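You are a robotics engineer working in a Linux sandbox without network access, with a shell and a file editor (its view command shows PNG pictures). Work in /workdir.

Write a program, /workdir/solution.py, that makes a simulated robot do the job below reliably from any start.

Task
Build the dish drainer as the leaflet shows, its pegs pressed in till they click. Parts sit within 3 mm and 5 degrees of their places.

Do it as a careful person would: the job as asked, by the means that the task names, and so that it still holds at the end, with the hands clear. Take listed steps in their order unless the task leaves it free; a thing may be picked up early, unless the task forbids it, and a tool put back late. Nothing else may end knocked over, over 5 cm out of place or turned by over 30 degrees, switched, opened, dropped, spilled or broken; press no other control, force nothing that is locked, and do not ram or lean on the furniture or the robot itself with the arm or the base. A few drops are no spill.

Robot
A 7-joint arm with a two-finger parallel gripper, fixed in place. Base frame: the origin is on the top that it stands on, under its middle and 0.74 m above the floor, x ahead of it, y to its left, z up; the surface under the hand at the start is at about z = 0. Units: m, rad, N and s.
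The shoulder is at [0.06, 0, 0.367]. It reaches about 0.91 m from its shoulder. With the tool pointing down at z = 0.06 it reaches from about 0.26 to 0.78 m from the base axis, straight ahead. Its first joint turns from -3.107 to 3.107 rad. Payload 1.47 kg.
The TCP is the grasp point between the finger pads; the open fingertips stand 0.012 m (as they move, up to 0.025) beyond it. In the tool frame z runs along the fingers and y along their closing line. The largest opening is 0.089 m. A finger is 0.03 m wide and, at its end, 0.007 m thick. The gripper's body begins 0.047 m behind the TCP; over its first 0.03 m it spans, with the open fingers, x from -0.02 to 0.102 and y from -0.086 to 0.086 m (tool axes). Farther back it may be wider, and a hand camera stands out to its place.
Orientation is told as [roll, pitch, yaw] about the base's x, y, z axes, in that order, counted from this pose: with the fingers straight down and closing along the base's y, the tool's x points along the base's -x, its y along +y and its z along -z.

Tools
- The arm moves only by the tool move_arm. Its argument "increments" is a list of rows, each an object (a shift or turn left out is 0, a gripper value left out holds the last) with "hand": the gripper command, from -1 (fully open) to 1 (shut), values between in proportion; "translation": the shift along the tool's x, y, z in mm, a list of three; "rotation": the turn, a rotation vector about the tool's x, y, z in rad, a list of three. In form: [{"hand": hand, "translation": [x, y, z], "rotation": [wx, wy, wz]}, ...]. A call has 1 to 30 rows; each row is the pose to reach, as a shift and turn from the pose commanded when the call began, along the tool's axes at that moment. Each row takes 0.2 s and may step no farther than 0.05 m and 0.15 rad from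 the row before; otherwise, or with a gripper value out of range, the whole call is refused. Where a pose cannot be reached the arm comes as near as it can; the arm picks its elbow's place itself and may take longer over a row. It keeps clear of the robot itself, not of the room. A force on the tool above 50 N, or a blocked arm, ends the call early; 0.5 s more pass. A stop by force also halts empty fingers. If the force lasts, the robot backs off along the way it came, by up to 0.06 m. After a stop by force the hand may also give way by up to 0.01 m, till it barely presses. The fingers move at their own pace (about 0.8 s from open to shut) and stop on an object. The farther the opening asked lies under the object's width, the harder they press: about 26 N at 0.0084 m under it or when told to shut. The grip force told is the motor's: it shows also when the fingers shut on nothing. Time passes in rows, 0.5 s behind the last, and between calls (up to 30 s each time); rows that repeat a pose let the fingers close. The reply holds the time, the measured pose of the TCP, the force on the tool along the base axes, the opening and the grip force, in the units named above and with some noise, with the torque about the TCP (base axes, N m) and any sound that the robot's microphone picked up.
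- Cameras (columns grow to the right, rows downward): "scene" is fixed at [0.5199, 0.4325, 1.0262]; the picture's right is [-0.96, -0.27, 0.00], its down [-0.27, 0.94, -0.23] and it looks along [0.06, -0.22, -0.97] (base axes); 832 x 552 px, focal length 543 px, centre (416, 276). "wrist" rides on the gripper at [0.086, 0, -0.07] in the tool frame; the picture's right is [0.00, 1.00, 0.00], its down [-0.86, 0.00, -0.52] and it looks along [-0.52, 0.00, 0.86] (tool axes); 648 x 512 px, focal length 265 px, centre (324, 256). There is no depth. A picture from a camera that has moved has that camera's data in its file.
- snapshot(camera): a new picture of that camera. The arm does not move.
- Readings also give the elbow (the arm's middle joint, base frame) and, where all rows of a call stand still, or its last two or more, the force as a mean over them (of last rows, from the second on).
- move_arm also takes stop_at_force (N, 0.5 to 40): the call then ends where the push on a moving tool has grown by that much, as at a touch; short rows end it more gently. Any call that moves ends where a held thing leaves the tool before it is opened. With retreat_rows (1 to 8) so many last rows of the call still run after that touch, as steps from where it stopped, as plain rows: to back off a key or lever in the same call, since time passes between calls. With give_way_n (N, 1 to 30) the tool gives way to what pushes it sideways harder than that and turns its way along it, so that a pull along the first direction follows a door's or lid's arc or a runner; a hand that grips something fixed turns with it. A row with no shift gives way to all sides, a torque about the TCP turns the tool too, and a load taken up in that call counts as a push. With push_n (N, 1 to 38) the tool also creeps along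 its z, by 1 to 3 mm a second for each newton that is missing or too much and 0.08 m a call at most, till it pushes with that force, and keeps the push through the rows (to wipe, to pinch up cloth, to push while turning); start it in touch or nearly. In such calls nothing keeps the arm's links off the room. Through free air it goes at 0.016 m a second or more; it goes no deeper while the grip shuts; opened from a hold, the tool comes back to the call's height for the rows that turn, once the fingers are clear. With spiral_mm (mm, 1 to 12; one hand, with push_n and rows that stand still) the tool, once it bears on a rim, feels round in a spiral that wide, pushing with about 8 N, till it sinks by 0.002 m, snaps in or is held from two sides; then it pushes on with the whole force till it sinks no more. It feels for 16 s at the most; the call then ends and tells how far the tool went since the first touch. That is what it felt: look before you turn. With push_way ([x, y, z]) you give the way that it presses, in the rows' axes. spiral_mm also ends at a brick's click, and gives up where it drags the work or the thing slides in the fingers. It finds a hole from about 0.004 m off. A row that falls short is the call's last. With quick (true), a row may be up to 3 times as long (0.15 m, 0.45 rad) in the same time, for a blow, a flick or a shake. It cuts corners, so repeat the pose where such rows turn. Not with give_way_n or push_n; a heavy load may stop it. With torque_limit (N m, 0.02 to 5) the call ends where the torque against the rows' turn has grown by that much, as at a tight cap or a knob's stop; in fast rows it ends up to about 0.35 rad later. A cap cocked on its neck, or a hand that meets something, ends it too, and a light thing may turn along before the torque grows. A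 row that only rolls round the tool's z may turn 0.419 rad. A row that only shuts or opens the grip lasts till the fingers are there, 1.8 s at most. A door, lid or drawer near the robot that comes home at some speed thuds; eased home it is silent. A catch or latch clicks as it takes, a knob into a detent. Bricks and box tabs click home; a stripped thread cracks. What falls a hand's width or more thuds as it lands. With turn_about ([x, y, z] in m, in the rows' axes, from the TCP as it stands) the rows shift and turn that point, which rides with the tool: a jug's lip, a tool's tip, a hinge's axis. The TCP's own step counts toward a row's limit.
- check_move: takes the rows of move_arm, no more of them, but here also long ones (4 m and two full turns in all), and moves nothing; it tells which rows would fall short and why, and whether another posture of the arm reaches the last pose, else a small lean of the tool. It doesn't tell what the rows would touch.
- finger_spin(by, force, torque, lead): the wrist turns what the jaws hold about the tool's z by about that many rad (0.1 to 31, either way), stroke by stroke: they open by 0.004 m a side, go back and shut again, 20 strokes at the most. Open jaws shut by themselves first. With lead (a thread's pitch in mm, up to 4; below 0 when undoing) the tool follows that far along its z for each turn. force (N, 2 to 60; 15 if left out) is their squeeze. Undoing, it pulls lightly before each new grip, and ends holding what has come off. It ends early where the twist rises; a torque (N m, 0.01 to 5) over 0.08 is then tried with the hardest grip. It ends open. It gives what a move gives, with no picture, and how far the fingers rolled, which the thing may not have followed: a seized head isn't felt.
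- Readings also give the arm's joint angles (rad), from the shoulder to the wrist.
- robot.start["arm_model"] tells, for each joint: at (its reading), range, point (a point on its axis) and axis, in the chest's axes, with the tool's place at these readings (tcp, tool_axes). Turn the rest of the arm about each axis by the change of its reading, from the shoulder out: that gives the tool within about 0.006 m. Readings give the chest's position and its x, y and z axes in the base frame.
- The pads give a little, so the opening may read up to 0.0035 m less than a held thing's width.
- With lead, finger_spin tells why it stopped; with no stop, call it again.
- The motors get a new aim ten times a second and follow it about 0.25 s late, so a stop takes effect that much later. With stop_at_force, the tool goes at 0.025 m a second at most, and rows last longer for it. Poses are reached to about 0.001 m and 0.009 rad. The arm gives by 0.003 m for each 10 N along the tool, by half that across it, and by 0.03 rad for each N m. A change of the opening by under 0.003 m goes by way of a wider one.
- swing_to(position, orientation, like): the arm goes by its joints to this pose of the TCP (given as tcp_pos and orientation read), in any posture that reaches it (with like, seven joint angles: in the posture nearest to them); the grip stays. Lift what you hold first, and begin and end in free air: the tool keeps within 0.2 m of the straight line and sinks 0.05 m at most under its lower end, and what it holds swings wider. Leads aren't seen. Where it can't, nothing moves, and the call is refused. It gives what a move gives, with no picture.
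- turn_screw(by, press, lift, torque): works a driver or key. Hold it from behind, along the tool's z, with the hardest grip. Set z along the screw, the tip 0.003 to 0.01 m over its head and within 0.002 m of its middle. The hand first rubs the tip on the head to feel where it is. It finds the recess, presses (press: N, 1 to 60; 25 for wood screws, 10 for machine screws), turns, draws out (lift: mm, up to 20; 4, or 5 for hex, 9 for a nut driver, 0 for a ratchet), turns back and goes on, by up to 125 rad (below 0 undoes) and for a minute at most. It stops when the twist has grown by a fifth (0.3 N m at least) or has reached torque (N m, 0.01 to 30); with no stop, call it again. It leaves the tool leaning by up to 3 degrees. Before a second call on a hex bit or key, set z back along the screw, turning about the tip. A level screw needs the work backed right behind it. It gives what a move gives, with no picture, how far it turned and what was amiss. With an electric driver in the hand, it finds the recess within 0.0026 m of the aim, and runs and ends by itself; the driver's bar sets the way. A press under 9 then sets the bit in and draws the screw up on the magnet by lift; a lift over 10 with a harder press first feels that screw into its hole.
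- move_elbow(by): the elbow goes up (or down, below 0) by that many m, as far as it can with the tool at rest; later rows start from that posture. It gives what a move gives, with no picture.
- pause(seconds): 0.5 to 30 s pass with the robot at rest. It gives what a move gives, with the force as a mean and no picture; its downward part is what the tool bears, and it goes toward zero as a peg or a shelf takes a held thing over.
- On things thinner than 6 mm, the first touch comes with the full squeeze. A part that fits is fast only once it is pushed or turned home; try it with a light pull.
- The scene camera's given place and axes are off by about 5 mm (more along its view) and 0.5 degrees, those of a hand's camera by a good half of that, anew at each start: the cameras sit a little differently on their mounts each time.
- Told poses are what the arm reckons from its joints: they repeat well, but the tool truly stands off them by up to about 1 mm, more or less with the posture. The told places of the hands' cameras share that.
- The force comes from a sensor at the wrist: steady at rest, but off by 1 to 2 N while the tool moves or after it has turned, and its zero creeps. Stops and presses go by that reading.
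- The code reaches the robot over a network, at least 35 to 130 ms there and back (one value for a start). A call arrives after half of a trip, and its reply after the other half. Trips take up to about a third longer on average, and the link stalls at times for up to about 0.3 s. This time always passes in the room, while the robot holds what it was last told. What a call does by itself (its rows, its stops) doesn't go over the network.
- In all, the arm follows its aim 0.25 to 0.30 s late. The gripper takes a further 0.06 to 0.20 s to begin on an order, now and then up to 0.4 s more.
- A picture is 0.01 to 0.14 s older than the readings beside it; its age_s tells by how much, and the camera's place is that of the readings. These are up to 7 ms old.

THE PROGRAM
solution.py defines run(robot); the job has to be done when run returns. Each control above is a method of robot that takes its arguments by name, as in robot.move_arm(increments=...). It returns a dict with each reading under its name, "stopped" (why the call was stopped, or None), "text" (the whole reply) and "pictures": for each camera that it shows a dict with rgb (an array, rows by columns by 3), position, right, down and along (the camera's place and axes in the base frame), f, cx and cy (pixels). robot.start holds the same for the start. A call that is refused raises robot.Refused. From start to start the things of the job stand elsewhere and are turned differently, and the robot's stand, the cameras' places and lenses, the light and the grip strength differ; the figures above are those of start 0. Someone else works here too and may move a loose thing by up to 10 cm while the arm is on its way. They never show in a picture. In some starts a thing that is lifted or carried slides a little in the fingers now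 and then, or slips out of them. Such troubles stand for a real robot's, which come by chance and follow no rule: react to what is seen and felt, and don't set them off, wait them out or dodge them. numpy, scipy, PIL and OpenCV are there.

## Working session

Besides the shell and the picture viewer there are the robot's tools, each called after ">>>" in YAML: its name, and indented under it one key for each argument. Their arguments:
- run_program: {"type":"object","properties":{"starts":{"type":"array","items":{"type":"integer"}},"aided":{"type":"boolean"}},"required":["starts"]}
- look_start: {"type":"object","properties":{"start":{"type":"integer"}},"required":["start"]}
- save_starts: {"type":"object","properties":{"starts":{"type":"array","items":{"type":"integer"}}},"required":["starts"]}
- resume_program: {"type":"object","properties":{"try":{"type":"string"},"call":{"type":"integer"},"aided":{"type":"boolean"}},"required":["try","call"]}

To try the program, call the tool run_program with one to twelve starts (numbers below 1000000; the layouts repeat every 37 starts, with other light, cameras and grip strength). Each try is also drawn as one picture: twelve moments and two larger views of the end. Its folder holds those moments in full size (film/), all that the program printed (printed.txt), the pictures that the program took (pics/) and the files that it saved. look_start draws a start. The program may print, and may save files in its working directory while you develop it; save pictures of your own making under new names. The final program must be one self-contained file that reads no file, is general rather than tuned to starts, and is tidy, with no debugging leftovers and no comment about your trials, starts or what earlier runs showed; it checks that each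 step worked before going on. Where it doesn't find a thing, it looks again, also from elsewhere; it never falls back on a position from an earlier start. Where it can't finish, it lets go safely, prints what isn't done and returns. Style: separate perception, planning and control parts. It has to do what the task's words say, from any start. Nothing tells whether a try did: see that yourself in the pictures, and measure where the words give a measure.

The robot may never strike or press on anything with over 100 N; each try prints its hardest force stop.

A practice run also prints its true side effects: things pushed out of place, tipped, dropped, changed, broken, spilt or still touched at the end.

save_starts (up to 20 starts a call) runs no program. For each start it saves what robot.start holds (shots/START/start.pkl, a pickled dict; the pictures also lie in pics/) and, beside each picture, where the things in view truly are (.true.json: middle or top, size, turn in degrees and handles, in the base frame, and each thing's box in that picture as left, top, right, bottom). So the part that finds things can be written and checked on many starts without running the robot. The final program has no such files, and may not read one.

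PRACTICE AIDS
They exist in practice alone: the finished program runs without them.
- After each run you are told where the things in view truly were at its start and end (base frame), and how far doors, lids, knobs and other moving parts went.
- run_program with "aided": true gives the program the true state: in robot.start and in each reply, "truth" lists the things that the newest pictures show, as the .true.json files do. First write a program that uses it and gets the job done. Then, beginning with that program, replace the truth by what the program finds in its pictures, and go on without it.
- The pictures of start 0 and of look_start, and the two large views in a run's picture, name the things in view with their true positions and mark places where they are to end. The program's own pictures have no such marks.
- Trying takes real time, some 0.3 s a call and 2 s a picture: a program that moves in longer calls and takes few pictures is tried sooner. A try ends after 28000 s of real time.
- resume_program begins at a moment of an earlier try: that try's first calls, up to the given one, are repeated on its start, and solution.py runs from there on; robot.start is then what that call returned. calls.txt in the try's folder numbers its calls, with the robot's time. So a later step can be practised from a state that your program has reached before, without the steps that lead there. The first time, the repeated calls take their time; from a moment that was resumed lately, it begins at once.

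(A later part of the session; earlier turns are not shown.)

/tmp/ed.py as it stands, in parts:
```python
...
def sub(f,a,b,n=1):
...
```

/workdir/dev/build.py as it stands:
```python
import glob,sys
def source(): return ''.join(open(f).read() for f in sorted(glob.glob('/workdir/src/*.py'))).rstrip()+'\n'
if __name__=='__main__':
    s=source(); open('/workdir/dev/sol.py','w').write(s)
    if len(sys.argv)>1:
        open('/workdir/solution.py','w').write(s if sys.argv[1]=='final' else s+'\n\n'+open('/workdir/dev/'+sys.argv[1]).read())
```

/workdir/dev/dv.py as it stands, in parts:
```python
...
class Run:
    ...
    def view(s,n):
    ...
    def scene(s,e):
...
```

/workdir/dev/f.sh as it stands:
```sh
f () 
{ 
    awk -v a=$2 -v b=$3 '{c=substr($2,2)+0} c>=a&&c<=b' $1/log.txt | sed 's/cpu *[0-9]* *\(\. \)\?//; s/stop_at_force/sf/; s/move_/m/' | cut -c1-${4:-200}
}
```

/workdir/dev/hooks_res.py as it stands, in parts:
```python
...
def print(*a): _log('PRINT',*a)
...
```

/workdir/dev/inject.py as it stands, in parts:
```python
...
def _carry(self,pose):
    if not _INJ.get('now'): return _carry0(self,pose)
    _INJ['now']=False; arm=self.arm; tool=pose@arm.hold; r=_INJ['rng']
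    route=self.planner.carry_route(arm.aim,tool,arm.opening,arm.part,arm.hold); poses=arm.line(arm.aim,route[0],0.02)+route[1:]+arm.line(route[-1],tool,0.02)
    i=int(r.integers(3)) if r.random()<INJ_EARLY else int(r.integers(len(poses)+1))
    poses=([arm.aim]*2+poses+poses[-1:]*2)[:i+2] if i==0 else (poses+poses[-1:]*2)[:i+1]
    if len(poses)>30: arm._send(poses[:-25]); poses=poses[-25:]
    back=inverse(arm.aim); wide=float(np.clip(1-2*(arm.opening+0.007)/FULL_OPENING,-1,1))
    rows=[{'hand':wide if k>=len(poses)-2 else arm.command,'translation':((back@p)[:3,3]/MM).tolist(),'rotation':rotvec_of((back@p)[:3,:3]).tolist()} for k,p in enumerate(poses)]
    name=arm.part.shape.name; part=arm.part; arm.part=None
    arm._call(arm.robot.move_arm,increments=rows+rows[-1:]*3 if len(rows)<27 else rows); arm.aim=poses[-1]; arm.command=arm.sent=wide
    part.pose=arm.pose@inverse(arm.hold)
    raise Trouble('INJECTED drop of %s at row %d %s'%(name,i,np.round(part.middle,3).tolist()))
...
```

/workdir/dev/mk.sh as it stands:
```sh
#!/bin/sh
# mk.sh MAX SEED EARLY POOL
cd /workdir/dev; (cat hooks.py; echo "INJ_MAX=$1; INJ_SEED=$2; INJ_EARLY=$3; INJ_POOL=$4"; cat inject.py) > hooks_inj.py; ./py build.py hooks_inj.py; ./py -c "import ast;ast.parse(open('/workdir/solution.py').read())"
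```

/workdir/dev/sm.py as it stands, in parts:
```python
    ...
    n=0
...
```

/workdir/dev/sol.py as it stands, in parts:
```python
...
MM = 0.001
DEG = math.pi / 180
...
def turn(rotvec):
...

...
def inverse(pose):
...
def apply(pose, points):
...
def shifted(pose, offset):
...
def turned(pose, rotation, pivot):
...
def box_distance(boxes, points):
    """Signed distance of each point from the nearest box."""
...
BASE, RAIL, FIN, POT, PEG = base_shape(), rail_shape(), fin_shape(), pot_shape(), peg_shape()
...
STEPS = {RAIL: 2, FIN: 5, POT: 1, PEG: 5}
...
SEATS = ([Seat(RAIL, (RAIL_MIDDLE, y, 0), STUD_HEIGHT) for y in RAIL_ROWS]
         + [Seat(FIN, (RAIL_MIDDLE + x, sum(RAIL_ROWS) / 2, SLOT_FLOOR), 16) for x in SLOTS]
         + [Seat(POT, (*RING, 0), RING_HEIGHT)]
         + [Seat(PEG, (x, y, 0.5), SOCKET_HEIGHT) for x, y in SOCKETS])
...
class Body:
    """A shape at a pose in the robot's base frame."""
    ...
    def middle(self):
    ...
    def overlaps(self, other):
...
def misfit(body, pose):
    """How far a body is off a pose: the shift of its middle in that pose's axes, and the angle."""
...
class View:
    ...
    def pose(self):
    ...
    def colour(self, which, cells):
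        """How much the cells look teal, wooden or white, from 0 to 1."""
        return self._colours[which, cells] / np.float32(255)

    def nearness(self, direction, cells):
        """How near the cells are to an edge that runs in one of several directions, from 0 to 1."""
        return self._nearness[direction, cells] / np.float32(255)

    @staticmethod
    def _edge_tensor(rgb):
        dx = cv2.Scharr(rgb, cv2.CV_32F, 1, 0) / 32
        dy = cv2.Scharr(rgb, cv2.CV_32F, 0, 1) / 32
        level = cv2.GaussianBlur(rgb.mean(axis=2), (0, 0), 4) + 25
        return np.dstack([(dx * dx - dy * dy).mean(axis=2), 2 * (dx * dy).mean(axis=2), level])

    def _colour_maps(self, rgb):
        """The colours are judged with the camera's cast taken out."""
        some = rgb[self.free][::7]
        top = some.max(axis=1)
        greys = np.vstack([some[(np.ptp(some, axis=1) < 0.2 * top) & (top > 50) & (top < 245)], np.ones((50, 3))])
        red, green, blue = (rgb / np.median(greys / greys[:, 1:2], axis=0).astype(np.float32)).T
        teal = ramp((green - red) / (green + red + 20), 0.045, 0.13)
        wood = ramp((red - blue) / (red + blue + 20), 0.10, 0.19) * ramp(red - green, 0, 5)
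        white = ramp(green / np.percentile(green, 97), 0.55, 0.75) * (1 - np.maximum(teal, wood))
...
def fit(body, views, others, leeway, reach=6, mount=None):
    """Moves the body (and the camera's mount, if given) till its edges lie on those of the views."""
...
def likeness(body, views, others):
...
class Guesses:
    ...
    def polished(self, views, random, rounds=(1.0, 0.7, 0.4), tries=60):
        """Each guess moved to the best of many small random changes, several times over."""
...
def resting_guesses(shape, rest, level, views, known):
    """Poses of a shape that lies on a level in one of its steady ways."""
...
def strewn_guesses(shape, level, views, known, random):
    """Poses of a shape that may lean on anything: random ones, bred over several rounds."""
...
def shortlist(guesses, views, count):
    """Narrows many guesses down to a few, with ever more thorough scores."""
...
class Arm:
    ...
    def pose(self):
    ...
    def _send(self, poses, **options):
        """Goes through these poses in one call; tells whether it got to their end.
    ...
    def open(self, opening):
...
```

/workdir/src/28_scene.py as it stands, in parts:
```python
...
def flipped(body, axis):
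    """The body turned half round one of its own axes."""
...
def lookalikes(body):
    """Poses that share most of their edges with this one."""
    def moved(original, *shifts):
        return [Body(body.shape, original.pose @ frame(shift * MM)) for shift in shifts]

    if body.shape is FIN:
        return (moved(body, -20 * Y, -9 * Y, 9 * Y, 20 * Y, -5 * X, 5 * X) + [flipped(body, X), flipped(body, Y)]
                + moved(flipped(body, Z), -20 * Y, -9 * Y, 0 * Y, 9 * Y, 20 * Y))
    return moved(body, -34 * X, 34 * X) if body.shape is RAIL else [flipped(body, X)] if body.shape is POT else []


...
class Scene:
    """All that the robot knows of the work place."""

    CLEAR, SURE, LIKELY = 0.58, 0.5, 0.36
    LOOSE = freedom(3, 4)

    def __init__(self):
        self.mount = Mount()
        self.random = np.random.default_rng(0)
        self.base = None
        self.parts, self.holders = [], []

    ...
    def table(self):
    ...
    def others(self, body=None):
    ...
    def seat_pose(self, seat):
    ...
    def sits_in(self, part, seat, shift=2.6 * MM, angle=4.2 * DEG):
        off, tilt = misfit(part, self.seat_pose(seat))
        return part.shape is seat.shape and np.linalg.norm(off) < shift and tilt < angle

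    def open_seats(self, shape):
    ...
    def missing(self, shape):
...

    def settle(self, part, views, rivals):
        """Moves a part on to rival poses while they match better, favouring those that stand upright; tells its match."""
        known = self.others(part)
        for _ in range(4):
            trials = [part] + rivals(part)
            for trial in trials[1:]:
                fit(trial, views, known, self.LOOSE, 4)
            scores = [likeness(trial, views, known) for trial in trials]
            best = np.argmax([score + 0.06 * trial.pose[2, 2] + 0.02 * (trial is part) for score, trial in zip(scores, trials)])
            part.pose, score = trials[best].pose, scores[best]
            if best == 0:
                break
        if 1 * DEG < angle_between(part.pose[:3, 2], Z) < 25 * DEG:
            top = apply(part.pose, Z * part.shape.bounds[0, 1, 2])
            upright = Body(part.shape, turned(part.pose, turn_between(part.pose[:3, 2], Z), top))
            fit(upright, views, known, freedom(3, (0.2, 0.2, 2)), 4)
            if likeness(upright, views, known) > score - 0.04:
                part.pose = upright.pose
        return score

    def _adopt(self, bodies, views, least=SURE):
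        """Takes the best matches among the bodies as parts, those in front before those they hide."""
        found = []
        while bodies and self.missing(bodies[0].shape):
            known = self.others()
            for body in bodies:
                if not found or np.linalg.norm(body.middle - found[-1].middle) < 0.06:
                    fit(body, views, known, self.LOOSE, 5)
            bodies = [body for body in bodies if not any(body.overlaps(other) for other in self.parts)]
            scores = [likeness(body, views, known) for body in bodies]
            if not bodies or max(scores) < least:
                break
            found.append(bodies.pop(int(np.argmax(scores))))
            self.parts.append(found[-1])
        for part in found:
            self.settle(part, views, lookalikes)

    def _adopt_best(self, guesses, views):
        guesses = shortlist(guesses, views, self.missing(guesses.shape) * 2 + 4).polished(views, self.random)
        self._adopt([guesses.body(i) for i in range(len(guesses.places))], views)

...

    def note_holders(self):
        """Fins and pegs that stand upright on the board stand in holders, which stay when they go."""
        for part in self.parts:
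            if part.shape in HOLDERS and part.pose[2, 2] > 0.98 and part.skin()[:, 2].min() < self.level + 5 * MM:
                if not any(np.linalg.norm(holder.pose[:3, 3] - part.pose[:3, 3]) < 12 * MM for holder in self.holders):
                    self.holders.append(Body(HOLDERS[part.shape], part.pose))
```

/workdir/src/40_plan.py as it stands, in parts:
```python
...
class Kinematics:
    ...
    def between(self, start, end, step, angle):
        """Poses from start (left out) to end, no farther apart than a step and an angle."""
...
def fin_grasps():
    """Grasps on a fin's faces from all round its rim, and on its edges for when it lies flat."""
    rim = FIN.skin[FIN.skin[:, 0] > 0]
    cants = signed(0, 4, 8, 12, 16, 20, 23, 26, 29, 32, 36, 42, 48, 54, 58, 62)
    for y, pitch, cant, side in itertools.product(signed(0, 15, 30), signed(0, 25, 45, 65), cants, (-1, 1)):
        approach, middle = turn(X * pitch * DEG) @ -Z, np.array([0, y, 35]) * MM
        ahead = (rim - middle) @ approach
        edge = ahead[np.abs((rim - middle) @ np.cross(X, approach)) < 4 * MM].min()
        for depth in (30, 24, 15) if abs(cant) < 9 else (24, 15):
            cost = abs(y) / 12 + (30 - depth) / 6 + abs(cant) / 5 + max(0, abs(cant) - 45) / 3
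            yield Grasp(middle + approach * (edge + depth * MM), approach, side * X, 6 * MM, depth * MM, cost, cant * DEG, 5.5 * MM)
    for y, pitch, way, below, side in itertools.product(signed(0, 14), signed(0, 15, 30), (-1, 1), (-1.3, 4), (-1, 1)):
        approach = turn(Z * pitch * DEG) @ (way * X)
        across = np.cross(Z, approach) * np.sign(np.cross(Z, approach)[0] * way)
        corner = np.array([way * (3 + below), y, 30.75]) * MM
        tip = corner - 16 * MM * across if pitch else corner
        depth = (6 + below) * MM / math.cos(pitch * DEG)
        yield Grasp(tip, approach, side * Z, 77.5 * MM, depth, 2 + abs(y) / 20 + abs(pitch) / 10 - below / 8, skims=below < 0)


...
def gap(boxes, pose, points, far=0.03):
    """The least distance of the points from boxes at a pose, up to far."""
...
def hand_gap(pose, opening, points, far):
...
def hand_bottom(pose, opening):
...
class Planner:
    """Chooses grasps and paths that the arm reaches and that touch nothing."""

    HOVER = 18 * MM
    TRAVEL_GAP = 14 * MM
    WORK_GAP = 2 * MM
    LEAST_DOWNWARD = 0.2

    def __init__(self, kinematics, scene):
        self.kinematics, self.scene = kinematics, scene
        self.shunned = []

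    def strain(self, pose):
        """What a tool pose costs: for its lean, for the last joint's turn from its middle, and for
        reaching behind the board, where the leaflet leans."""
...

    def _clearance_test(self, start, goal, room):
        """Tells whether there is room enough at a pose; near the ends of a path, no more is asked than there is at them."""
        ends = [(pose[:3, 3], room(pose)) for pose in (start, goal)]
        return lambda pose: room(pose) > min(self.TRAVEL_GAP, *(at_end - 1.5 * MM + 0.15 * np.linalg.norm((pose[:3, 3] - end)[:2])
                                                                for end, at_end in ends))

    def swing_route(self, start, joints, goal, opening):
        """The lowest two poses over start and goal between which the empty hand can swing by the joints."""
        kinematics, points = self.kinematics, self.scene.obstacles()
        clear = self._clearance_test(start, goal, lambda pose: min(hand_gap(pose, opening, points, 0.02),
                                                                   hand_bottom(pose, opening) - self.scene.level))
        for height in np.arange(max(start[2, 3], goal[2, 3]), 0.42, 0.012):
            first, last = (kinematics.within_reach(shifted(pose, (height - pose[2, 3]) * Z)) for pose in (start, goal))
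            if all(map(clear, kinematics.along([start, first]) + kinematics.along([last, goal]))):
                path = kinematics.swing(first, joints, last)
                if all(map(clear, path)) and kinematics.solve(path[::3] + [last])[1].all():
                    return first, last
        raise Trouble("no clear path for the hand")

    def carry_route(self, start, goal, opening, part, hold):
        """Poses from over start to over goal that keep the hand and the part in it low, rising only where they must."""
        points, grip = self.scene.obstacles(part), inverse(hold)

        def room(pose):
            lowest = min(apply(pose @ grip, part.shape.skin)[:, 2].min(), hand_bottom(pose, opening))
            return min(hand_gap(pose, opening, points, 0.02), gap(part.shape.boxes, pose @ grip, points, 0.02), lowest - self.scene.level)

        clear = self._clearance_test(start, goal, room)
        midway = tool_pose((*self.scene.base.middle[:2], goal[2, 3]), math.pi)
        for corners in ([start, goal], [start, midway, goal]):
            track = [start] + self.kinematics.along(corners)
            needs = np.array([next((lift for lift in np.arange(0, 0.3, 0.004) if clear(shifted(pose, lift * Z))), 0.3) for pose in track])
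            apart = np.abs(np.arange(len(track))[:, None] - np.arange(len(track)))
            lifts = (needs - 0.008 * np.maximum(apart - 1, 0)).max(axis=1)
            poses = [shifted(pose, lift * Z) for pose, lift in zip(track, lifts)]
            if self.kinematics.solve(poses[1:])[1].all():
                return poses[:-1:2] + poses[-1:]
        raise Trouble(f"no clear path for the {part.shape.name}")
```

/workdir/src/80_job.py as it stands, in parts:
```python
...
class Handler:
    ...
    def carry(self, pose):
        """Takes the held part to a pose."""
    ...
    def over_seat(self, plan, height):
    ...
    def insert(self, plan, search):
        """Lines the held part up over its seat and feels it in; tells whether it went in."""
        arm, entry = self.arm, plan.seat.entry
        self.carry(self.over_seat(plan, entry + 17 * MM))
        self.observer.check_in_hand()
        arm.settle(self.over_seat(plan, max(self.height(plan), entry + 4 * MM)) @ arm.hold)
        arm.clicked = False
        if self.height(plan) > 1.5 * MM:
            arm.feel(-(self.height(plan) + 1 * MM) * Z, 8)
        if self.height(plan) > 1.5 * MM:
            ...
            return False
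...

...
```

```bash
cp -r /workdir/src /tmp/src_020; cat /tmp/ed.py; cat > /tmp/e1.py <<'E'
import sys; sys.path.insert(0,'/tmp')
from ed import *
sub('40_plan.py','if abs(cant) < 9 else (24, 15)','if abs(cant) < 5 else (24, 15)')
sub('40_plan.py','''    TRAVEL_GAP = 14 * MM
''','''    TRAVEL_GAP = 14 * MM
    CARRY_GAP = 25 * MM
''')
between('40_plan.py','    def _clearance_test(','    def swing_route(','''    @staticmethod
    def _clearance_test(room, wanted, *ends):
        """Tells whether there is room enough at a pose; near the given ends of a path, no more is asked than there is at them."""
        ends = [(pose[:3, 3], room(pose) - 1.5 * MM) for pose in ends]
        return lambda pose: room(pose) > min([wanted] + [at_end + wanted * np.linalg.norm((pose[:3, 3] - end)[:2]) / 0.09
                                                         for end, at_end in ends])

''')
sub('40_plan.py','''        clear = self._clearance_test(start, goal, lambda pose: min(hand_gap(pose, opening, points, 0.02),
                                                                   hand_bottom(pose, opening) - self.scene.level))
''','''        clear = self._clearance_test(lambda pose: min(hand_gap(pose, opening, points, 0.02), hand_bottom(pose, opening) - self.scene.level),
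                                     self.TRAVEL_GAP, start, goal)
''')
sub('40_plan.py','''        """Poses from over start to over goal that keep the hand and the part in it low, rising only where they must."""''',
'''        """Poses from over start to over goal. They keep the part low, yet with room for it to slide down in the
        fingers wherever the arm can rise that far."""''')
sub('40_plan.py','''points, 0.02), gap(part.shape.boxes, pose @ grip, points, 0.02), lowest - self.scene.level)

        clear = self._clearance_test(start, goal, room)
''','''points, 0.03), gap(part.shape.boxes, pose @ grip, points), lowest - self.scene.level)

''')
sub('40_plan.py','''        for corners in ([start, goal], [start, midway, goal]):
            track =''','''        demands = [(self.CARRY_GAP,), (self.CARRY_GAP, start, goal), (self.TRAVEL_GAP, start, goal)]
        for corners, demand in itertools.product(([start, goal], [start, midway, goal]), demands):
            clear = self._clearance_test(room, *demand)
            track =''')
sub('80_job.py','self.carry(self.over_seat(plan, entry + 17 * MM))','self.carry(self.over_seat(plan, entry + Planner.CARRY_GAP))')
sub('28_scene.py','''        off, tilt = misfit(part, self.seat_pose(seat))
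''','''        """No part can sink below its seat, so what a fit tells of that counts only half."""
        off, tilt = misfit(part, self.seat_pose(seat))
        off[2] = max(off[2], off[2] / 2)
''')
sub('28_scene.py','''    return moved(body, -34 * X, 34 * X) if body.shape is RAIL else [flipped(body, X)] if body.shape is POT else []
''','''    if body.shape is RAIL:
        rolls = [(90, 14), (180, 14), (270, 14), (180, 6)]
        return moved(body, -34 * X, 34 * X) + [Body(RAIL, body.pose @ turned(np.eye(4), turn(X * roll * DEG), Z * height * MM))
                                               for roll, height in rolls]
    return [flipped(body, X)] if body.shape is POT else []
''')
sub('28_scene.py','''    def settle(self, part''','''    def is_sunk(self, body):
        """Whether a pose is impossible, as it reaches well into the base or the table."""
        skin = body.skin()
        in_slab = box_distance(BASE.boxes[:1], apply(inverse(self.base.pose), skin)) < -5 * MM
        return (in_slab | (skin[:, 2] < self.table - 6 * MM)).mean() > 0.02

    def settle(self, part''')
sub('28_scene.py','''            trials = [part] + rivals(part)
            for trial in trials[1:]:
                fit(trial, views, known, self.LOOSE, 4)
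''','''            trials = rivals(part)
            for trial in trials:
                fit(trial, views, known, self.LOOSE, 4)
            trials = [part] + [trial for trial in trials if not self.is_sunk(trial)]
''')
sub('28_scene.py','''if not any(body.overlaps(other) for other in self.parts)]''','''if not self.is_sunk(body) and not any(map(body.overlaps, self.parts))]''')
between('28_scene.py','    def _adopt_best(','    def note_holders','''    def _candidates(self, guesses, views):
        guesses = shortlist(guesses, views, self.missing(guesses.shape) * 2 + 4).polished(views, self.random)
        return [guesses.body(i) for i in range(len(guesses.places))]

    def _resting(self, shape, rests, levels, views):
        return [body for level, rest in itertools.product(levels, rests)
                for body in self._candidates(resting_guesses(shape, rest, level, views, self.others()), views)]

    def find_parts(self, views, doubtful=()):
        """Searches for missing parts: in their seats and upright on the board first, then however they may lie,
        and last of all where they were."""
        shapes = (PEG, POT, FIN, RAIL)
        for shape in filter(self.missing, shapes):
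            self._adopt([Body(shape, self.seat_pose(seat)) for seat in self.open_seats(shape)], views)
        for shape in filter(self.missing, shapes):
            self._adopt(self._resting(shape, [np.eye(3)], [self.level], views), views)
        for shape in filter(self.missing, shapes):
            bodies = self._resting(shape, shape.rests, (self.level, self.table, self.base.pose[2, 3]), views)
            for least in (self.PLAIN, self.CLEAR, self.SURE):
                self._adopt(bodies, views, least)
                if self.missing(shape) and least > self.SURE:
                    bodies += self._candidates(strewn_guesses(shape, self.table, views, self.others(), self.random), views)
        for part in doubtful:
            self._adopt([part], views, self.LIKELY)

''')
sub('28_scene.py','CLEAR, SURE, LIKELY = 0.58, 0.5, 0.36','PLAIN, CLEAR, SURE, LIKELY = 0.66, 0.58, 0.5, 0.36')
E
python3 /tmp/e1.py; cd /workdir/dev; cat > t_find.py <<'E'
"""re-runs recorded surveys that followed a trouble and compares with the truth"""
from dv import *
import re
NM={'rail':'slotted rail','fin':'plate fin','pot':'cutlery pot','peg':'cup peg'}
pat=sys.argv[1:]
for d in sorted(sum([glob.glob(f'/workdir/runs/{p}') for p in pat],[])):
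    if not os.path.exists(d+'/dump.pkl'): continue
    try: R=Run(d.split('/')[-1])
    except Exception as e: continue
    first=True
    for e,ev in enumerate(R.events):
        if ev[0]!='find': continue
        if first: first=False; continue
        if len(ev[1])>9: continue
        sc=R.scene(e); R.cache={}; V=[R.view(n) for n in ev[1]]
        T=list({(t['name'],tuple(t['centre'])):t for v in V for t in v.truth}.values())
        def err(b):
            c=[t for t in T if t['name']==NM[b.shape.name]]
            t=min(c,key=lambda t:np.linalg.norm(b.middle-t['centre']))
            return np.linalg.norm(b.middle-t['centre'])*1000,math.degrees(math.acos(np.clip(b.pose[2,2],-1,1))),t['tilt'],t
        odd=[p for p in sc.parts if not any(sc.sits_in(p,s) for s in SEATS) and (p.pose[2,2]<0.99 or err(p)[0]>4 or (p.shape is RAIL and p.middle[2]>0.027))]
        if not odd and not any(map(sc.missing,STEPS)): continue
        old=['%s %.0fmm %.0f/%d'%(p.shape.name,*err(p)[:3]) for p in odd]
        for p in odd: sc.parts.remove(p)
        n=len(sc.parts); t0=time.time(); sc.find_parts(V)
        new=['%s %.2f %.0fmm %.0f/%d'%(p.shape.name,likeness(p,V,sc.others(p)),*err(p)[:3]) for p in sc.parts[n:]]
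        print(d.split('/')[-1],e,'OLD',old,'NEW',new,{s.name:sc.missing(s) for s in STEPS if sc.missing(s)} or '','%.0fs'%(time.time()-t0),flush=True)
E
(timeout 560 ./py t_find.py '020_*' '014_*' > /tmp/f1.txt 2>&1 &  timeout 560 ./py t_find.py '015_*' > /tmp/f2.txt 2>&1; wait); cat /tmp/f1.txt /tmp/f2.txt
```

```text
import sys
def sub(f,a,b,n=1):
    p='/workdir/src/'+f; s=open(p).read()
    assert s.count(a)>=1,(f,a[:60]); assert n!=1 or s.count(a)==1,(f,a[:60],s.count(a))
    open(p,'w').write(s.replace(a,b))
def between(f,a,b,new):
    p='/workdir/src/'+f; s=open(p).read(); i=s.index(a); j=s.index(b,i)
    open(p,'w').write(s[:i]+new+s[j:])
020_start62 24 OLD ['fin 1mm 90/90'] NEW ['fin 0.74 1mm 90/90']  30s
020_start62 28 OLD ['fin 2mm 57/57'] NEW ['fin 0.73 2mm 57/57']  29s
020_start67 6 OLD ['rail 17mm 176/3'] NEW ['rail 0.73 1mm 2/3']  31s
020_start67 10 OLD ['rail 1mm 90/90'] NEW ['rail 0.77 1mm 90/90']  32s
020_start67 14 OLD ['rail 0mm 90/90'] NEW ['rail 0.77 0mm 90/90']  30s
015_start0 40 OLD ['fin 1mm 90/90'] NEW ['fin 0.89 1mm 90/90']  23s
015_start1 24 OLD ['fin 1mm 56/56'] NEW ['fin 0.81 1mm 56/56']  30s
015_start1 40 OLD ['fin 1mm 91/90'] NEW ['fin 0.87 1mm 91/90']  25s
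015_start10 40 OLD ['fin 10mm 0/0'] NEW ['fin 0.81 1mm 0/0']  12s
015_start12 16 OLD ['fin 1mm 70/70'] NEW ['fin 0.77 1mm 70/70']  35s
015_start13 28 OLD ['fin 1mm 91/90'] NEW ['fin 0.88 1mm 91/90']  23s
015_start13 32 OLD ['fin 3mm 95/90'] NEW ['fin 0.90 2mm 91/90']  22s
015_start13 36 OLD ['fin 2mm 90/90'] NEW ['fin 0.88 2mm 90/90']  20s
015_start13 56 OLD ['fin 1mm 82/82'] NEW ['fin 0.79 1mm 82/82']  14s
015_start13 59 OLD ['fin 1mm 82/82'] NEW ['fin 0.80 1mm 82/82']  15s
015_start13 62 OLD ['fin 1mm 82/82'] NEW ['fin 0.77 1mm 82/82']  16s
015_start13 65 OLD ['fin 1mm 82/82'] NEW ['fin 0.79 1mm 82/82']  16s
015_start13 68 OLD ['fin 1mm 82/82'] NEW ['fin 0.79 1mm 82/82']  16s
015_start13 71 OLD ['fin 2mm 82/82'] NEW ['fin 0.77 3mm 83/82']  16s
015_start4 16 OLD ['fin 16mm 94/61'] NEW ['fin 0.84 0mm 61/61']  30s
015_start4 43 OLD ['fin 19mm 90/61'] NEW ['fin 0.82 0mm 61/61']  23s
015_start4 46 OLD ['fin 18mm 89/61'] NEW ['fin 0.83 0mm 61/61']  31s
015_start4 49 OLD ['fin 16mm 92/61'] NEW ['fin 0.84 0mm 61/61']  29s
015_start4 52 OLD ['fin 18mm 89/61'] NEW ['fin 0.83 0mm 61/61']  29s
015_start4 55 OLD ['fin 20mm 89/61'] NEW ['fin 0.83 0mm 61/61']  21s
015_start4 58 OLD ['fin 0mm 61/61'] NEW ['fin 0.82 0mm 61/61']  30s
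015_start4 61 OLD ['fin 0mm 61/61'] NEW ['fin 0.80 0mm 61/61']  30s
015_start5 16 OLD ['fin 1mm 90/90'] NEW ['fin 0.81 1mm 90/90']  26s
```

```bash
cd /workdir; dev/mk.sh 3 1 0.25 "[('rail',2),('pot',1),('peg',3)]"
```

```text
(no output)
```

>>> run_program:
  starts: [68,69,70,71,72,73]
  aided: true

```text
start 68: the program ran to its end; ended at 631 s after 407 calls; force stops 0; side effects: none; picture: runs/021_start68/film.png
truly, at the start (base frame, m): slotted rail middle [0.33, 0.03, 0.022], turned -90.0 degrees; slotted rail middle [0.272, 0.03, 0.022], turned -90.0 degrees; plate fin middle [0.87, 0.045, 0.048], turned -180.0 degrees; plate fin middle [0.836, 0.045, 0.048], turned -180.0 degrees; plate fin middle [0.802, 0.045, 0.048], turned -180.0 degrees; plate fin middle [0.768, 0.045, 0.048], turned -180.0 degrees; plate fin middle [0.734, 0.045, 0.048], turned -180.0 degrees; cutlery pot middle [0.198, 0.005, 0.056], turned -180.0 degrees; cup peg middle [0.43, 0.182, 0.054], turned -180.0 degrees; cup peg middle [0.372, 0.182, 0.054], turned -180.0 degrees; cup peg middle [0.314, 0.182, 0.054], turned -180.0 degrees; cup peg middle [0.256, 0.182, 0.054], turned -180.0 degrees; cup peg middle [0.198, 0.182, 0.054], turned -180.0 degrees
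truly, at the end (base frame, m): slotted rail middle [0.571, -0.042, 0.037], turned -180.0 degrees; slotted rail middle [0.571, 0.039, 0.037], turned -180.0 degrees; plate fin middle [0.639, -0.001, 0.066], turned -180.0 degrees; plate fin middle [0.605, -0.001, 0.066], turned 180.0 degrees; plate fin middle [0.57, -0.001, 0.066], turned -180.0 degrees; plate fin middle [0.537, -0.001, 0.066], turned 180.0 degrees; plate fin middle [0.503, -0.001, 0.066], turned 180.0 degrees; cutlery pot middle [0.421, -0.01, 0.071], turned 167.0 degrees; cup peg middle [0.647, 0.104, 0.069], turned 163.0 degrees; cup peg middle [0.588, 0.104, 0.069], turned 164.0 degrees; cup peg middle [0.531, 0.104, 0.069], turned 165.0 degrees; cup peg middle [0.473, 0.104, 0.069], turned 150.0 degrees; cup peg middle [0.415, 0.105, 0.069], turned 150.0 degrees; drainer base middle [0.53, 0.03, 0.024], turned -180.0 degrees; grey work board middle [0.53, 0.065, 0.016], turned -180.0 degrees; dish drainer leaflet middle [0.604, -0.21, 0.133], turned 179.0 degrees

start 69: the program ran to its end; ended at 549 s after 363 calls; force stops 0; side effects: none; picture: runs/021_start69/film.png
truly, at the start (base frame, m): slotted rail middle [0.33, 0.03, 0.022], turned -90.0 degrees; slotted rail middle [0.272, 0.03, 0.022], turned -90.0 degrees; plate fin middle [0.87, 0.045, 0.048], turned -180.0 degrees; plate fin middle [0.836, 0.045, 0.048], turned -180.0 degrees; plate fin middle [0.802, 0.045, 0.048], turned -180.0 degrees; plate fin middle [0.768, 0.045, 0.048], turned -180.0 degrees; plate fin middle [0.734, 0.045, 0.048], turned -180.0 degrees; cutlery pot middle [0.198, 0.005, 0.056], turned -180.0 degrees; cup peg middle [0.43, 0.182, 0.054], turned -180.0 degrees; cup peg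 middle [0.372, 0.182, 0.054], turned -180.0 degrees; cup peg middle [0.314, 0.182, 0.054], turned -180.0 degrees; cup peg middle [0.256, 0.182, 0.054], turned -180.0 degrees; cup peg middle [0.198, 0.182, 0.054], turned -180.0 degrees; dish drainer leaflet middle [0.557, -0.235, 0.133], turned -179.0 degrees; drainer base middle [0.53, 0.03, 0.024], turned -180.0 degrees; grey work board middle [0.53, 0.065, 0.016], turned -180.0 degrees
truly, at the end (base frame, m): slotted rail middle [0.57, -0.042, 0.037], turned -180.0 degrees; slotted rail middle [0.57, 0.039, 0.037], turned 0.0 degrees; plate fin middle [0.638, -0.001, 0.066], turned -180.0 degrees; plate fin middle [0.604, -0.001, 0.066], turned -180.0 degrees; plate fin middle [0.57, -0.001, 0.066], turned -180.0 degrees; plate fin middle [0.536, -0.002, 0.066], turned -180.0 degrees; plate fin middle [0.502, -0.001, 0.066], turned -180.0 degrees; cutlery pot middle [0.42, -0.01, 0.071], turned 140.0 degrees; cup peg middle [0.646, 0.104, 0.069], turned 165.0 degrees; cup peg middle [0.589, 0.104, 0.069], turned 164.0 degrees; cup peg middle [0.53, 0.104, 0.069], turned 157.0 degrees; cup peg middle [0.472, 0.104, 0.069], turned 150.0 degrees; cup peg middle [0.415, 0.104, 0.069], turned 137.0 degrees; drainer base middle [0.53, 0.03, 0.024], turned 180.0 degrees; grey work board middle [0.53, 0.065, 0.016], turned -180.0 degrees; dish drainer leaflet middle [0.557, -0.235, 0.133], turned -179.0 degrees

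start 70: the program ran to its end; ended at 563 s after 381 calls; force stops 0; side effects: none; picture: runs/021_start70/film.png
truly, at the start (base frame, m): slotted rail middle [0.33, 0.03, 0.022], turned -90.0 degrees; slotted rail middle [0.272, 0.03, 0.022], turned -90.0 degrees; plate fin middle [0.87, 0.045, 0.048], turned -180.0 degrees; plate fin middle [0.836, 0.045, 0.048], turned -180.0 degrees; plate fin middle [0.802, 0.045, 0.048], turned -180.0 degrees; plate fin middle [0.768, 0.045, 0.048], turned -180.0 degrees; plate fin middle [0.734, 0.045, 0.048], turned -180.0 degrees; cutlery pot middle [0.198, 0.005, 0.056], turned -180.0 degrees; cup peg middle [0.43, 0.182, 0.054], turned -180.0 degrees; cup peg middle [0.372, 0.182, 0.054], turned -180.0 degrees; cup peg middle [0.314, 0.182, 0.054], turned -180.0 degrees; cup peg middle [0.256, 0.182, 0.054], turned -180.0 degrees; cup peg middle [0.198, 0.182, 0.054], turned -180.0 degrees; drainer base middle [0.53, 0.03, 0.024], turned -180.0 degrees; grey work board middle [0.53, 0.065, 0.016], turned -180.0 degrees; dish drainer leaflet middle [0.614, -0.252, 0.133], turned -175.0 degrees
truly, at the end (base frame, m): slotted rail middle [0.57, -0.042, 0.037], turned 180.0 degrees; slotted rail middle [0.57, 0.039, 0.037], turned 0.0 degrees; plate fin middle [0.638, -0.001, 0.066], turned -180.0 degrees; plate fin middle [0.604, -0.001, 0.066], turned -180.0 degrees; plate fin middle [0.57, -0.001, 0.066], turned -180.0 degrees; plate fin middle [0.536, -0.001, 0.066], turned -180.0 degrees; plate fin middle [0.502, -0.001, 0.066], turned -180.0 degrees; cutlery pot middle [0.42, -0.01, 0.071], turned 171.0 degrees; cup peg middle [0.415, 0.104, 0.069], turned 155.0 degrees; cup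 peg middle [0.646, 0.104, 0.07], turned 164.0 degrees; cup peg middle [0.588, 0.104, 0.069], turned 158.0 degrees; cup peg middle [0.53, 0.104, 0.069], turned 151.0 degrees; cup peg middle [0.473, 0.104, 0.069], turned 150.0 degrees; drainer base middle [0.53, 0.03, 0.024], turned -180.0 degrees; grey work board middle [0.53, 0.065, 0.016], turned -180.0 degrees; dish drainer leaflet middle [0.614, -0.252, 0.133], turned -175.0 degrees

start 71: the program ran to its end; ended at 546 s after 371 calls; force stops 0; side effects: none; picture: runs/021_start71/film.png
truly, at the start (base frame, m): slotted rail middle [0.33, 0.13, 0.022], turned -90.0 degrees; slotted rail middle [0.272, 0.13, 0.022], turned -90.0 degrees; plate fin middle [0.87, 0.145, 0.048], turned -180.0 degrees; plate fin middle [0.836, 0.145, 0.048], turned -180.0 degrees; plate fin middle [0.802, 0.145, 0.048], turned -180.0 degrees; plate fin middle [0.768, 0.145, 0.048], turned -180.0 degrees; plate fin middle [0.734, 0.145, 0.048], turned -180.0 degrees; cutlery pot middle [0.198, 0.105, 0.056], turned -180.0 degrees; cup peg middle [0.43, 0.282, 0.054], turned -180.0 degrees; cup peg middle [0.372, 0.282, 0.054], turned -180.0 degrees; cup peg middle [0.314, 0.282, 0.054], turned -180.0 degrees; cup peg middle [0.256, 0.282, 0.054], turned -180.0 degrees; cup peg middle [0.198, 0.282, 0.054], turned -180.0 degrees
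truly, at the end (base frame, m): slotted rail middle [0.57, 0.059, 0.037], turned -180.0 degrees; slotted rail middle [0.57, 0.139, 0.037], turned 0.0 degrees; plate fin middle [0.638, 0.099, 0.066], turned -180.0 degrees; plate fin middle [0.604, 0.099, 0.066], turned -180.0 degrees; plate fin middle [0.57, 0.099, 0.066], turned 180.0 degrees; plate fin middle [0.537, 0.099, 0.066], turned -180.0 degrees; plate fin middle [0.503, 0.099, 0.066], turned 180.0 degrees; cutlery pot middle [0.421, 0.09, 0.071], turned 180.0 degrees; cup peg middle [0.647, 0.204, 0.07], turned 165.0 degrees; cup peg middle [0.589, 0.204, 0.07], turned 159.0 degrees; cup peg middle [0.531, 0.204, 0.069], turned 165.0 degrees; cup peg middle [0.473, 0.204, 0.069], turned 151.0 degrees; cup peg middle [0.414, 0.204, 0.069], turned 151.0 degrees; drainer base middle [0.53, 0.13, 0.024], turned -180.0 degrees; grey work board middle [0.53, 0.165, 0.016], turned -180.0 degrees; dish drainer leaflet middle [0.649, -0.17, 0.133], turned 177.0 degrees

start 72: the program ran to its end; ended at 575 s after 379 calls; force stops 0; side effects: none; picture: runs/021_start72/film.png
truly, at the start (base frame, m): slotted rail middle [0.33, 0.03, 0.022], turned -90.0 degrees; slotted rail middle [0.272, 0.03, 0.022], turned -90.0 degrees; plate fin middle [0.87, 0.045, 0.048], turned -180.0 degrees; plate fin middle [0.836, 0.045, 0.048], turned -180.0 degrees; plate fin middle [0.802, 0.045, 0.048], turned -180.0 degrees; plate fin middle [0.768, 0.045, 0.048], turned -180.0 degrees; plate fin middle [0.734, 0.045, 0.048], turned -180.0 degrees; cutlery pot middle [0.198, 0.005, 0.056], turned -180.0 degrees; cup peg middle [0.43, 0.182, 0.054], turned -180.0 degrees; cup peg middle [0.372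, 0.182, 0.054], turned -180.0 degrees; cup peg middle [0.314, 0.182, 0.054], turned -180.0 degrees; cup peg middle [0.256, 0.182, 0.054], turned -180.0 degrees; cup peg middle [0.198, 0.182, 0.054], turned -180.0 degrees; dish drainer leaflet middle [0.523, -0.223, 0.133], turned 178.0 degrees; drainer base middle [0.53, 0.03, 0.024], turned -180.0 degrees; grey work board middle [0.53, 0.065, 0.016], turned -180.0 degrees
truly, at the end (base frame, m): slotted rail middle [0.57, -0.042, 0.037], turned -180.0 degrees; slotted rail middle [0.57, 0.038, 0.037], turned 0.0 degrees; plate fin middle [0.638, -0.001, 0.066], turned -180.0 degrees; plate fin middle [0.604, -0.002, 0.066], turned -180.0 degrees; plate fin middle [0.57, -0.001, 0.066], turned -180.0 degrees; plate fin middle [0.536, -0.001, 0.066], turned -180.0 degrees; plate fin middle [0.502, -0.002, 0.066], turned -180.0 degrees; cutlery pot middle [0.421, -0.01, 0.071], turned 148.0 degrees; cup peg middle [0.646, 0.104, 0.069], turned 165.0 degrees; cup peg middle [0.415, 0.104, 0.069], turned 158.0 degrees; cup peg middle [0.589, 0.104, 0.069], turned 159.0 degrees; cup peg middle [0.531, 0.104, 0.069], turned 151.0 degrees; cup peg middle [0.473, 0.104, 0.069], turned 151.0 degrees; drainer base middle [0.53, 0.03, 0.024], turned -180.0 degrees; grey work board middle [0.53, 0.065, 0.016], turned -180.0 degrees; dish drainer leaflet middle [0.523, -0.223, 0.133], turned 178.0 degrees

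start 73: the program ran to its end; ended at 586 s after 379 calls; force stops 0; side effects: none; picture: runs/021_start73/film.png
truly, at the start (base frame, m): slotted rail middle [0.33, 0.03, 0.022], turned -90.0 degrees; slotted rail middle [0.272, 0.03, 0.022], turned -90.0 degrees; plate fin middle [0.87, 0.045, 0.048], turned -180.0 degrees; plate fin middle [0.836, 0.045, 0.048], turned -180.0 degrees; plate fin middle [0.802, 0.045, 0.048], turned -180.0 degrees; plate fin middle [0.768, 0.045, 0.048], turned -180.0 degrees; plate fin middle [0.734, 0.045, 0.048], turned -180.0 degrees; cutlery pot middle [0.198, 0.005, 0.056], turned -180.0 degrees; cup peg middle [0.43, 0.182, 0.054], turned -180.0 degrees; cup peg middle [0.372, 0.182, 0.054], turned -180.0 degrees; cup peg middle [0.314, 0.182, 0.054], turned -180.0 degrees; cup peg middle [0.256, 0.182, 0.054], turned -180.0 degrees; cup peg middle [0.198, 0.182, 0.054], turned -180.0 degrees; drainer base middle [0.53, 0.03, 0.024], turned -180.0 degrees; grey work board middle [0.53, 0.065, 0.016], turned -180.0 degrees; dish drainer leaflet middle [0.632, -0.263, 0.133], turned -171.0 degrees
truly, at the end (base frame, m): slotted rail middle [0.57, 0.039, 0.037], turned -180.0 degrees; slotted rail middle [0.57, -0.042, 0.037], turned 0.0 degrees; plate fin middle [0.638, -0.001, 0.066], turned -180.0 degrees; plate fin middle [0.604, -0.001, 0.066], turned -180.0 degrees; plate fin middle [0.57, -0.001, 0.066], turned -180.0 degrees; plate fin middle [0.536, -0.001, 0.066], turned -180.0 degrees; plate fin middle [0.502, -0.001, 0.066], turned -180.0 degrees; cutlery pot middle [0.42, -0.01, 0.071], turned 145.0 degrees; cup peg middle [0.646, 0.104, 0.069], turned -165.0 degrees; cup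 peg middle [0.589, 0.104, 0.069], turned 164.0 degrees; cup peg middle [0.531, 0.104, 0.069], turned 164.0 degrees; cup peg middle [0.473, 0.104, 0.069], turned 149.0 degrees; cup peg middle [0.415, 0.104, 0.069], turned 136.0 degrees; drainer base middle [0.53, 0.03, 0.024], turned -180.0 degrees; grey work board middle [0.53, 0.065, 0.016], turned -180.0 degrees; dish drainer leaflet middle [0.632, -0.263, 0.133], turned -171.0 degrees
```

```bash
cd /workdir; python3 dev/sm.py 021 14
```

```text
== start68 ['630.7 c407 cpu114 END']
    89.2 c50 PRINT Looking again: INJECTED drop of rail at row 18 [0.557, 0.038, 0.076].
    96.3 c55 TRUTH elsewhere slotted rail [0.533, 0.06, 0.034] -16.0 90
   117.2 c73 PLAN e11 rail [533.0, 59.0, 34.0] hold [-17.0, 27.0, 14.0] depth 9 cant 0 open 44 pick (164, [-0.0, 0.0]) place (360, [-55.0, 0.0]) STOPOVER [60.0, 143.0, -8.7] [35.0, 0.0, 0.0]
   180.1 c89 TRUTH elsewhere slotted rail [0.59, 0.179, 0.022] 179.0 0
   381.0 c226 PRINT Looking again: INJECTED drop of pot at row 5 [0.279, -0.001, 0.091].
   387.6 c231 TRUTH elsewhere cutlery pot [0.27, -0.002, 0.056] 167.0 0
   451.3 c275 PRINT Looking again: INJECTED drop of peg at row 5 [0.539, 0.143, 0.099].
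   457.7 c280 TRUTH elsewhere cup peg [0.501, 0.155, 0.054] 163.0 0
   630.7 c407 PRINT The drainer is built.
== start69 ['548.7 c363 cpu 92 END']
    87.3 c52 PRINT Looking again: INJECTED drop of rail at row 9 [0.416, 0.028, 0.099].
    94.6 c57 TRUTH elsewhere slotted rail [0.387, 0.033, 0.043] -53.0 12
   326.3 c198 PRINT Looking again: INJECTED drop of pot at row 16 [0.42, -0.009, 0.105].
   332.6 c203 TRUTH elsewhere cutlery pot [0.42, -0.01, 0.071] 140.0 0
   399.1 c250 BOARD True [1.3, -2.4, 0.1] err [0.1, 1.2, -1.6] tilt 0.0/0
   423.4 c269 PRINT Looking again: INJECTED drop of peg at row 0 [0.314, 0.182, 0.081].
   431.9 c274 TRUTH elsewhere cup peg [0.314, 0.182, 0.054] 170.0 0
   548.7 c363 PRINT The drainer is built.
== start70 ['562.8 c381 cpu 75 END']
   250.2 c161 PRINT Looking again: INJECTED drop of pot at row 6 [0.294, -0.002, 0.092].
   257.1 c166 TRUTH elsewhere cutlery pot [0.291, -0.003, 0.056] 172.0 0
   322.7 c211 PRINT Looking again: INJECTED drop of peg at row 8 [0.603, 0.119, 0.112].
   329.0 c216 TRUTH elsewhere cup peg [0.576, 0.128, 0.069] 154.0 0
   428.2 c285 PRINT Looking again: INJECTED drop of peg at row 0 [0.314, 0.182, 0.081].
   436.5 c290 TRUTH elsewhere cup peg [0.314, 0.182, 0.054] 169.0 0
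   562.8 c381 PRINT The drainer is built.
== start71 ['545.5 c371 cpu 75 END']
    86.0 c51 PRINT Looking again: INJECTED drop of rail at row 2 [0.311, 0.126, 0.052].
    94.1 c56 TRUTH elsewhere slotted rail [0.284, 0.129, 0.022] -88.0 0
   294.1 c192 PRINT Looking again: INJECTED drop of pot at row 0 [0.197, 0.105, 0.082].
   301.3 c197 TRUTH elsewhere cutlery pot [0.198, 0.105, 0.056] 180.0 0
   389.8 c260 PRINT Looking again: INJECTED drop of peg at row 1 [0.393, 0.276, 0.094].
   399.2 c266 TRUTH elsewhere cup peg [0.377, 0.285, 0.054] -173.0 7
   545.5 c371 PRINT The drainer is built.
== start72 ['575.2 c379 cpu169 END']
   245.1 c166 PRINT Looking again: INJECTED drop of pot at row 11 [0.381, -0.008, 0.106].
   251.7 c171 TRUTH elsewhere cutlery pot [0.336, -0.01, 0.056] 148.0 0
   364.4 c235 PRINT Looking again: INJECTED drop of peg at row 10 [0.589, 0.107, 0.107].
   371.1 c240 TRUTH elsewhere cup peg [0.552, 0.117, 0.069] 155.0 0
   447.7 c287 PRINT Looking again: INJECTED drop of peg at row 10 [0.544, 0.119, 0.11].
   454.1 c292 TRUTH elsewhere cup peg [0.514, 0.128, 0.069] 157.0 0
   507.4 c330 BOARD True [0.3, 2.2, -0.2] err [1.8, 3.5, -4.0] tilt 0.0/0
   523.4 c340 BOARD True [-0.1, -2.0, 0.0] err [1.6, 1.5, -4.0] tilt 0.0/0
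   575.2 c379 PRINT The drainer is built.
== start73 ['585.4 c379 cpu 97 END']
    64.0 c33 PRINT Looking again: INJECTED drop of rail at row 15 [0.536, -0.03, 0.078].
    71.7 c39 TRUTH elsewhere slotted rail [0.511, -0.02, 0.045] -160.0 13
   324.3 c194 PRINT Looking again: INJECTED drop of pot at row 4 [0.264, 0.0, 0.09].
   331.3 c199 TRUTH elsewhere cutlery pot [0.238, 0.004, 0.056] 175.0 0
   396.9 c243 PRINT Looking again: INJECTED drop of peg at row 1 [0.451, 0.175, 0.095].
   406.4 c249 TRUTH elsewhere cup peg [0.444, 0.18, 0.057] 172.0 21
   585.4 c379 PRINT The drainer is built.
```

```bash
cd /workdir/runs; . ../dev/f.sh; f 021_start72 208 380 170 | grep "REFIT\|HELD\|INSERT\|INSPECT\|PLAN" | grep -v before_taking | sed 's/REFIT e[0-9]* //' | cut -c1-150
```

```text
338.8 c216 HELD e55 peg 0.74 d [-0.3, -0.4, -1.2] err [1.0, 1.0, -3.7] tilt 0.7/1
338.8 c216 refitted base 0.61 d [-1.0, -1.6, -0.4] [0.0, 0.0, -0.2] err [0.9, 1.1, -3.9] tilt 0.0/0
343.9 c220 INSERT True peg [0.8, 0.3, -0.2] clicked
349.0 c226 refitted base 0.54 d [0.7, 1.5, 0.1] [0.0, 0.0, 0.2] err [1.6, 2.6, -3.8] tilt 0.0/0
349.0 c226 check_seated peg 0.71 d [0.2, -0.0, 0.5] [-0.3, 0.0, 0.0] err [1.2, 3.4, -2.7] tilt 0.3/0
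349.0 c226 PLAN e59 peg [373.0, 183.0, 51.0] hold [0.0, 0.0, 85.0] depth 44 cant 0 open 32 pick (210, [-1.0, -0.0]) place (195, [0.0, 0.0]) 
392.7 c258 refitted base 0.56 d [0.2, -1.5, 0.4] [0.0, 0.0, -0.2] err [1.8, 1.1, -3.4] tilt 0.0/0
392.7 c258 PLAN e63 peg [552.0, 118.0, 66.0] hold [0.0, 0.0, 85.0] depth 44 cant 0 open 32 pick (195, [-0.0, 0.0]) place (195, [0.0, 0.0]) 
422.5 c268 HELD e65 peg 0.74 d [0.4, 0.1, -0.3] err [1.3, 1.6, -2.9] tilt 0.3/0
422.5 c268 refitted base 0.63 d [0.1, 1.1, -0.2] [0.0, 0.0, 0.1] err [1.8, 2.2, -3.6] tilt 0.0/0
428.0 c272 INSERT True peg [2.4, 0.4, -0.9] clicked
433.3 c278 refitted base 0.56 d [0.5, 0.4, 0.1] [0.0, 0.0, 0.0] err [2.3, 2.6, -3.5] tilt 0.0/0
433.3 c278 check_seated peg 0.67 d [0.7, -0.4, -0.5] [0.4, 1.1, 0.0] err [1.5, 1.4, -3.4] tilt 1.2/1
433.3 c278 PLAN e69 peg [316.0, 183.0, 50.0] hold [0.0, 0.0, 85.0] depth 44 cant 0 open 32 pick (210, [-0.0, 0.0]) place (195, [0.0, 0.0]) 
475.5 c310 refitted base 0.60 d [-0.4, -1.7, -0.2] [0.0, 0.0, -0.1] err [1.9, 0.8, -3.7] tilt 0.0/0
475.5 c310 PLAN e73 peg [515.0, 129.0, 65.0] hold [0.0, 0.0, 85.0] depth 44 cant 0 open 32 pick (195, [-0.0, -0.0]) place (195, [0.0, 0.0]) 
496.5 c320 HELD e75 peg 0.69 d [-1.1, -0.5, -0.8] err [-0.0, 1.0, -4.7] tilt 0.3/0
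496.5 c320 refitted base 0.61 d [-0.4, 0.5, -0.0] [0.0, 0.0, 0.1] err [1.5, 1.3, -3.8] tilt 0.0/0
502.2 c324 INSERT True peg [1.1, 0.3, -1.8] clicked
507.4 c330 refitted base 0.60 d [0.3, 2.2, -0.2] [0.0, 0.0, 0.2] err [1.8, 3.5, -4.0] tilt 0.0/0
507.4 c330 check_seated peg 0.71 d [0.6, -0.3, -0.5] [0.4, 0.9, 0.0] err [0.6, 3.8, -3.9] tilt 1.0/1
507.4 c330 PLAN e79 peg [256.0, 183.0, 49.0] hold [0.0, 0.0, 85.0] depth 44 cant 0 open 32 pick (225, [-1.0, 0.0]) place (196, [0.0, 0.0]) 
523.4 c340 HELD e81 peg 0.71 d [1.1, 0.3, 0.4] err [0.5, 1.3, -4.0] tilt 1.1/1
523.4 c340 refitted base 0.49 d [-0.1, -2.0, 0.0] [0.0, 0.0, -0.2] err [1.6, 1.5, -4.0] tilt 0.0/0
529.8 c345 INSERT True peg [1.3, 0.6, -1.2] clicked
536.5 c351 refitted base 0.56 d [0.3, 1.3, -0.1] [0.0, 0.0, 0.1] err [1.9, 2.8, -4.1] tilt 0.0/0
536.5 c351 check_seated peg 0.69 d [0.6, -0.2, -0.8] [-0.4, 0.8, 0.0] err [0.9, 2.6, -4.3] tilt 0.9/1
536.5 c351 PLAN e85 peg [198.0, 182.0, 49.0] hold [0.0, 0.0, 85.0] depth 44 cant 0 open 32 pick (225, [-9.0, 9.0]) place (195, [-3.0, 12.0]) 
553.3 c361 HELD e87 peg 0.77 d [2.6, 0.8, 1.3] err [0.9, 1.2, -3.7] tilt 0.6/1
553.3 c361 refitted base 0.59 d [-0.8, -1.3, 0.0] [0.0, 0.0, -0.1] err [1.1, 1.5, -4.0] tilt 0.0/0
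559.7 c366 INSERT True peg [2.1, 0.6, -0.6] clicked
565.9 c372 refitted base 0.47 d [0.3, -0.0, -0.1] [0.0, 0.0, -0.2] err [1.4, 1.5, -4.2] tilt 0.0/0
565.9 c372 check_seated peg 0.77 d [0.3, -0.1, -0.8] [-0.4, 0.6, 0.0] err [0.5, 1.2, -4.3] tilt 0.7/1
575.2 c379 refitted base 0.52 d [0.8, -0.6, -0.0] [0.0, 0.0, 0.1] err [2.2, 0.9, -4.2] tilt 0.0/0
575.2 c379 INSPECT rail[-0.2, -0.7, 1.1]/0.3 rail[-0.4, -0.4, 1.1]/0.6 fin[-0.1, -0.9, 0.8]/0.4 fin[-0.1, -0.4, 1.3]/0.4 fin[-0.6, -0.3, 1.0]/0.8 fin[
```

```bash
cd /workdir/dev; python3 - <<'E'
s=open('inject.py').read()
s=s.replace("""    if len(poses)>30:""","""    if arm.part.shape in (PEG,POT):
        arm._send(poses[:30]); a=r.uniform(0,2*math.pi); ax=np.array([math.cos(a),math.sin(a),0]); big=(24 if arm.part.shape is PEG else 42)*DEG
        p0=shifted(arm.aim,0.008*Z); poses=[turned(p0,turn(ax*big*k/6),arm.part.middle) for k in (0,1,2,3,4,5,6,6,6)]
    if len(poses)>30:""").replace("arm.opening+0.007","arm.opening+(0.028 if arm.part.shape in (PEG,POT) else 0.007)")
open('inject.py','w').write(s)
E
cd ..; dev/mk.sh 3 2 0.25 "[('pot',1),('peg',4)]"
```

```text
(no output)
```

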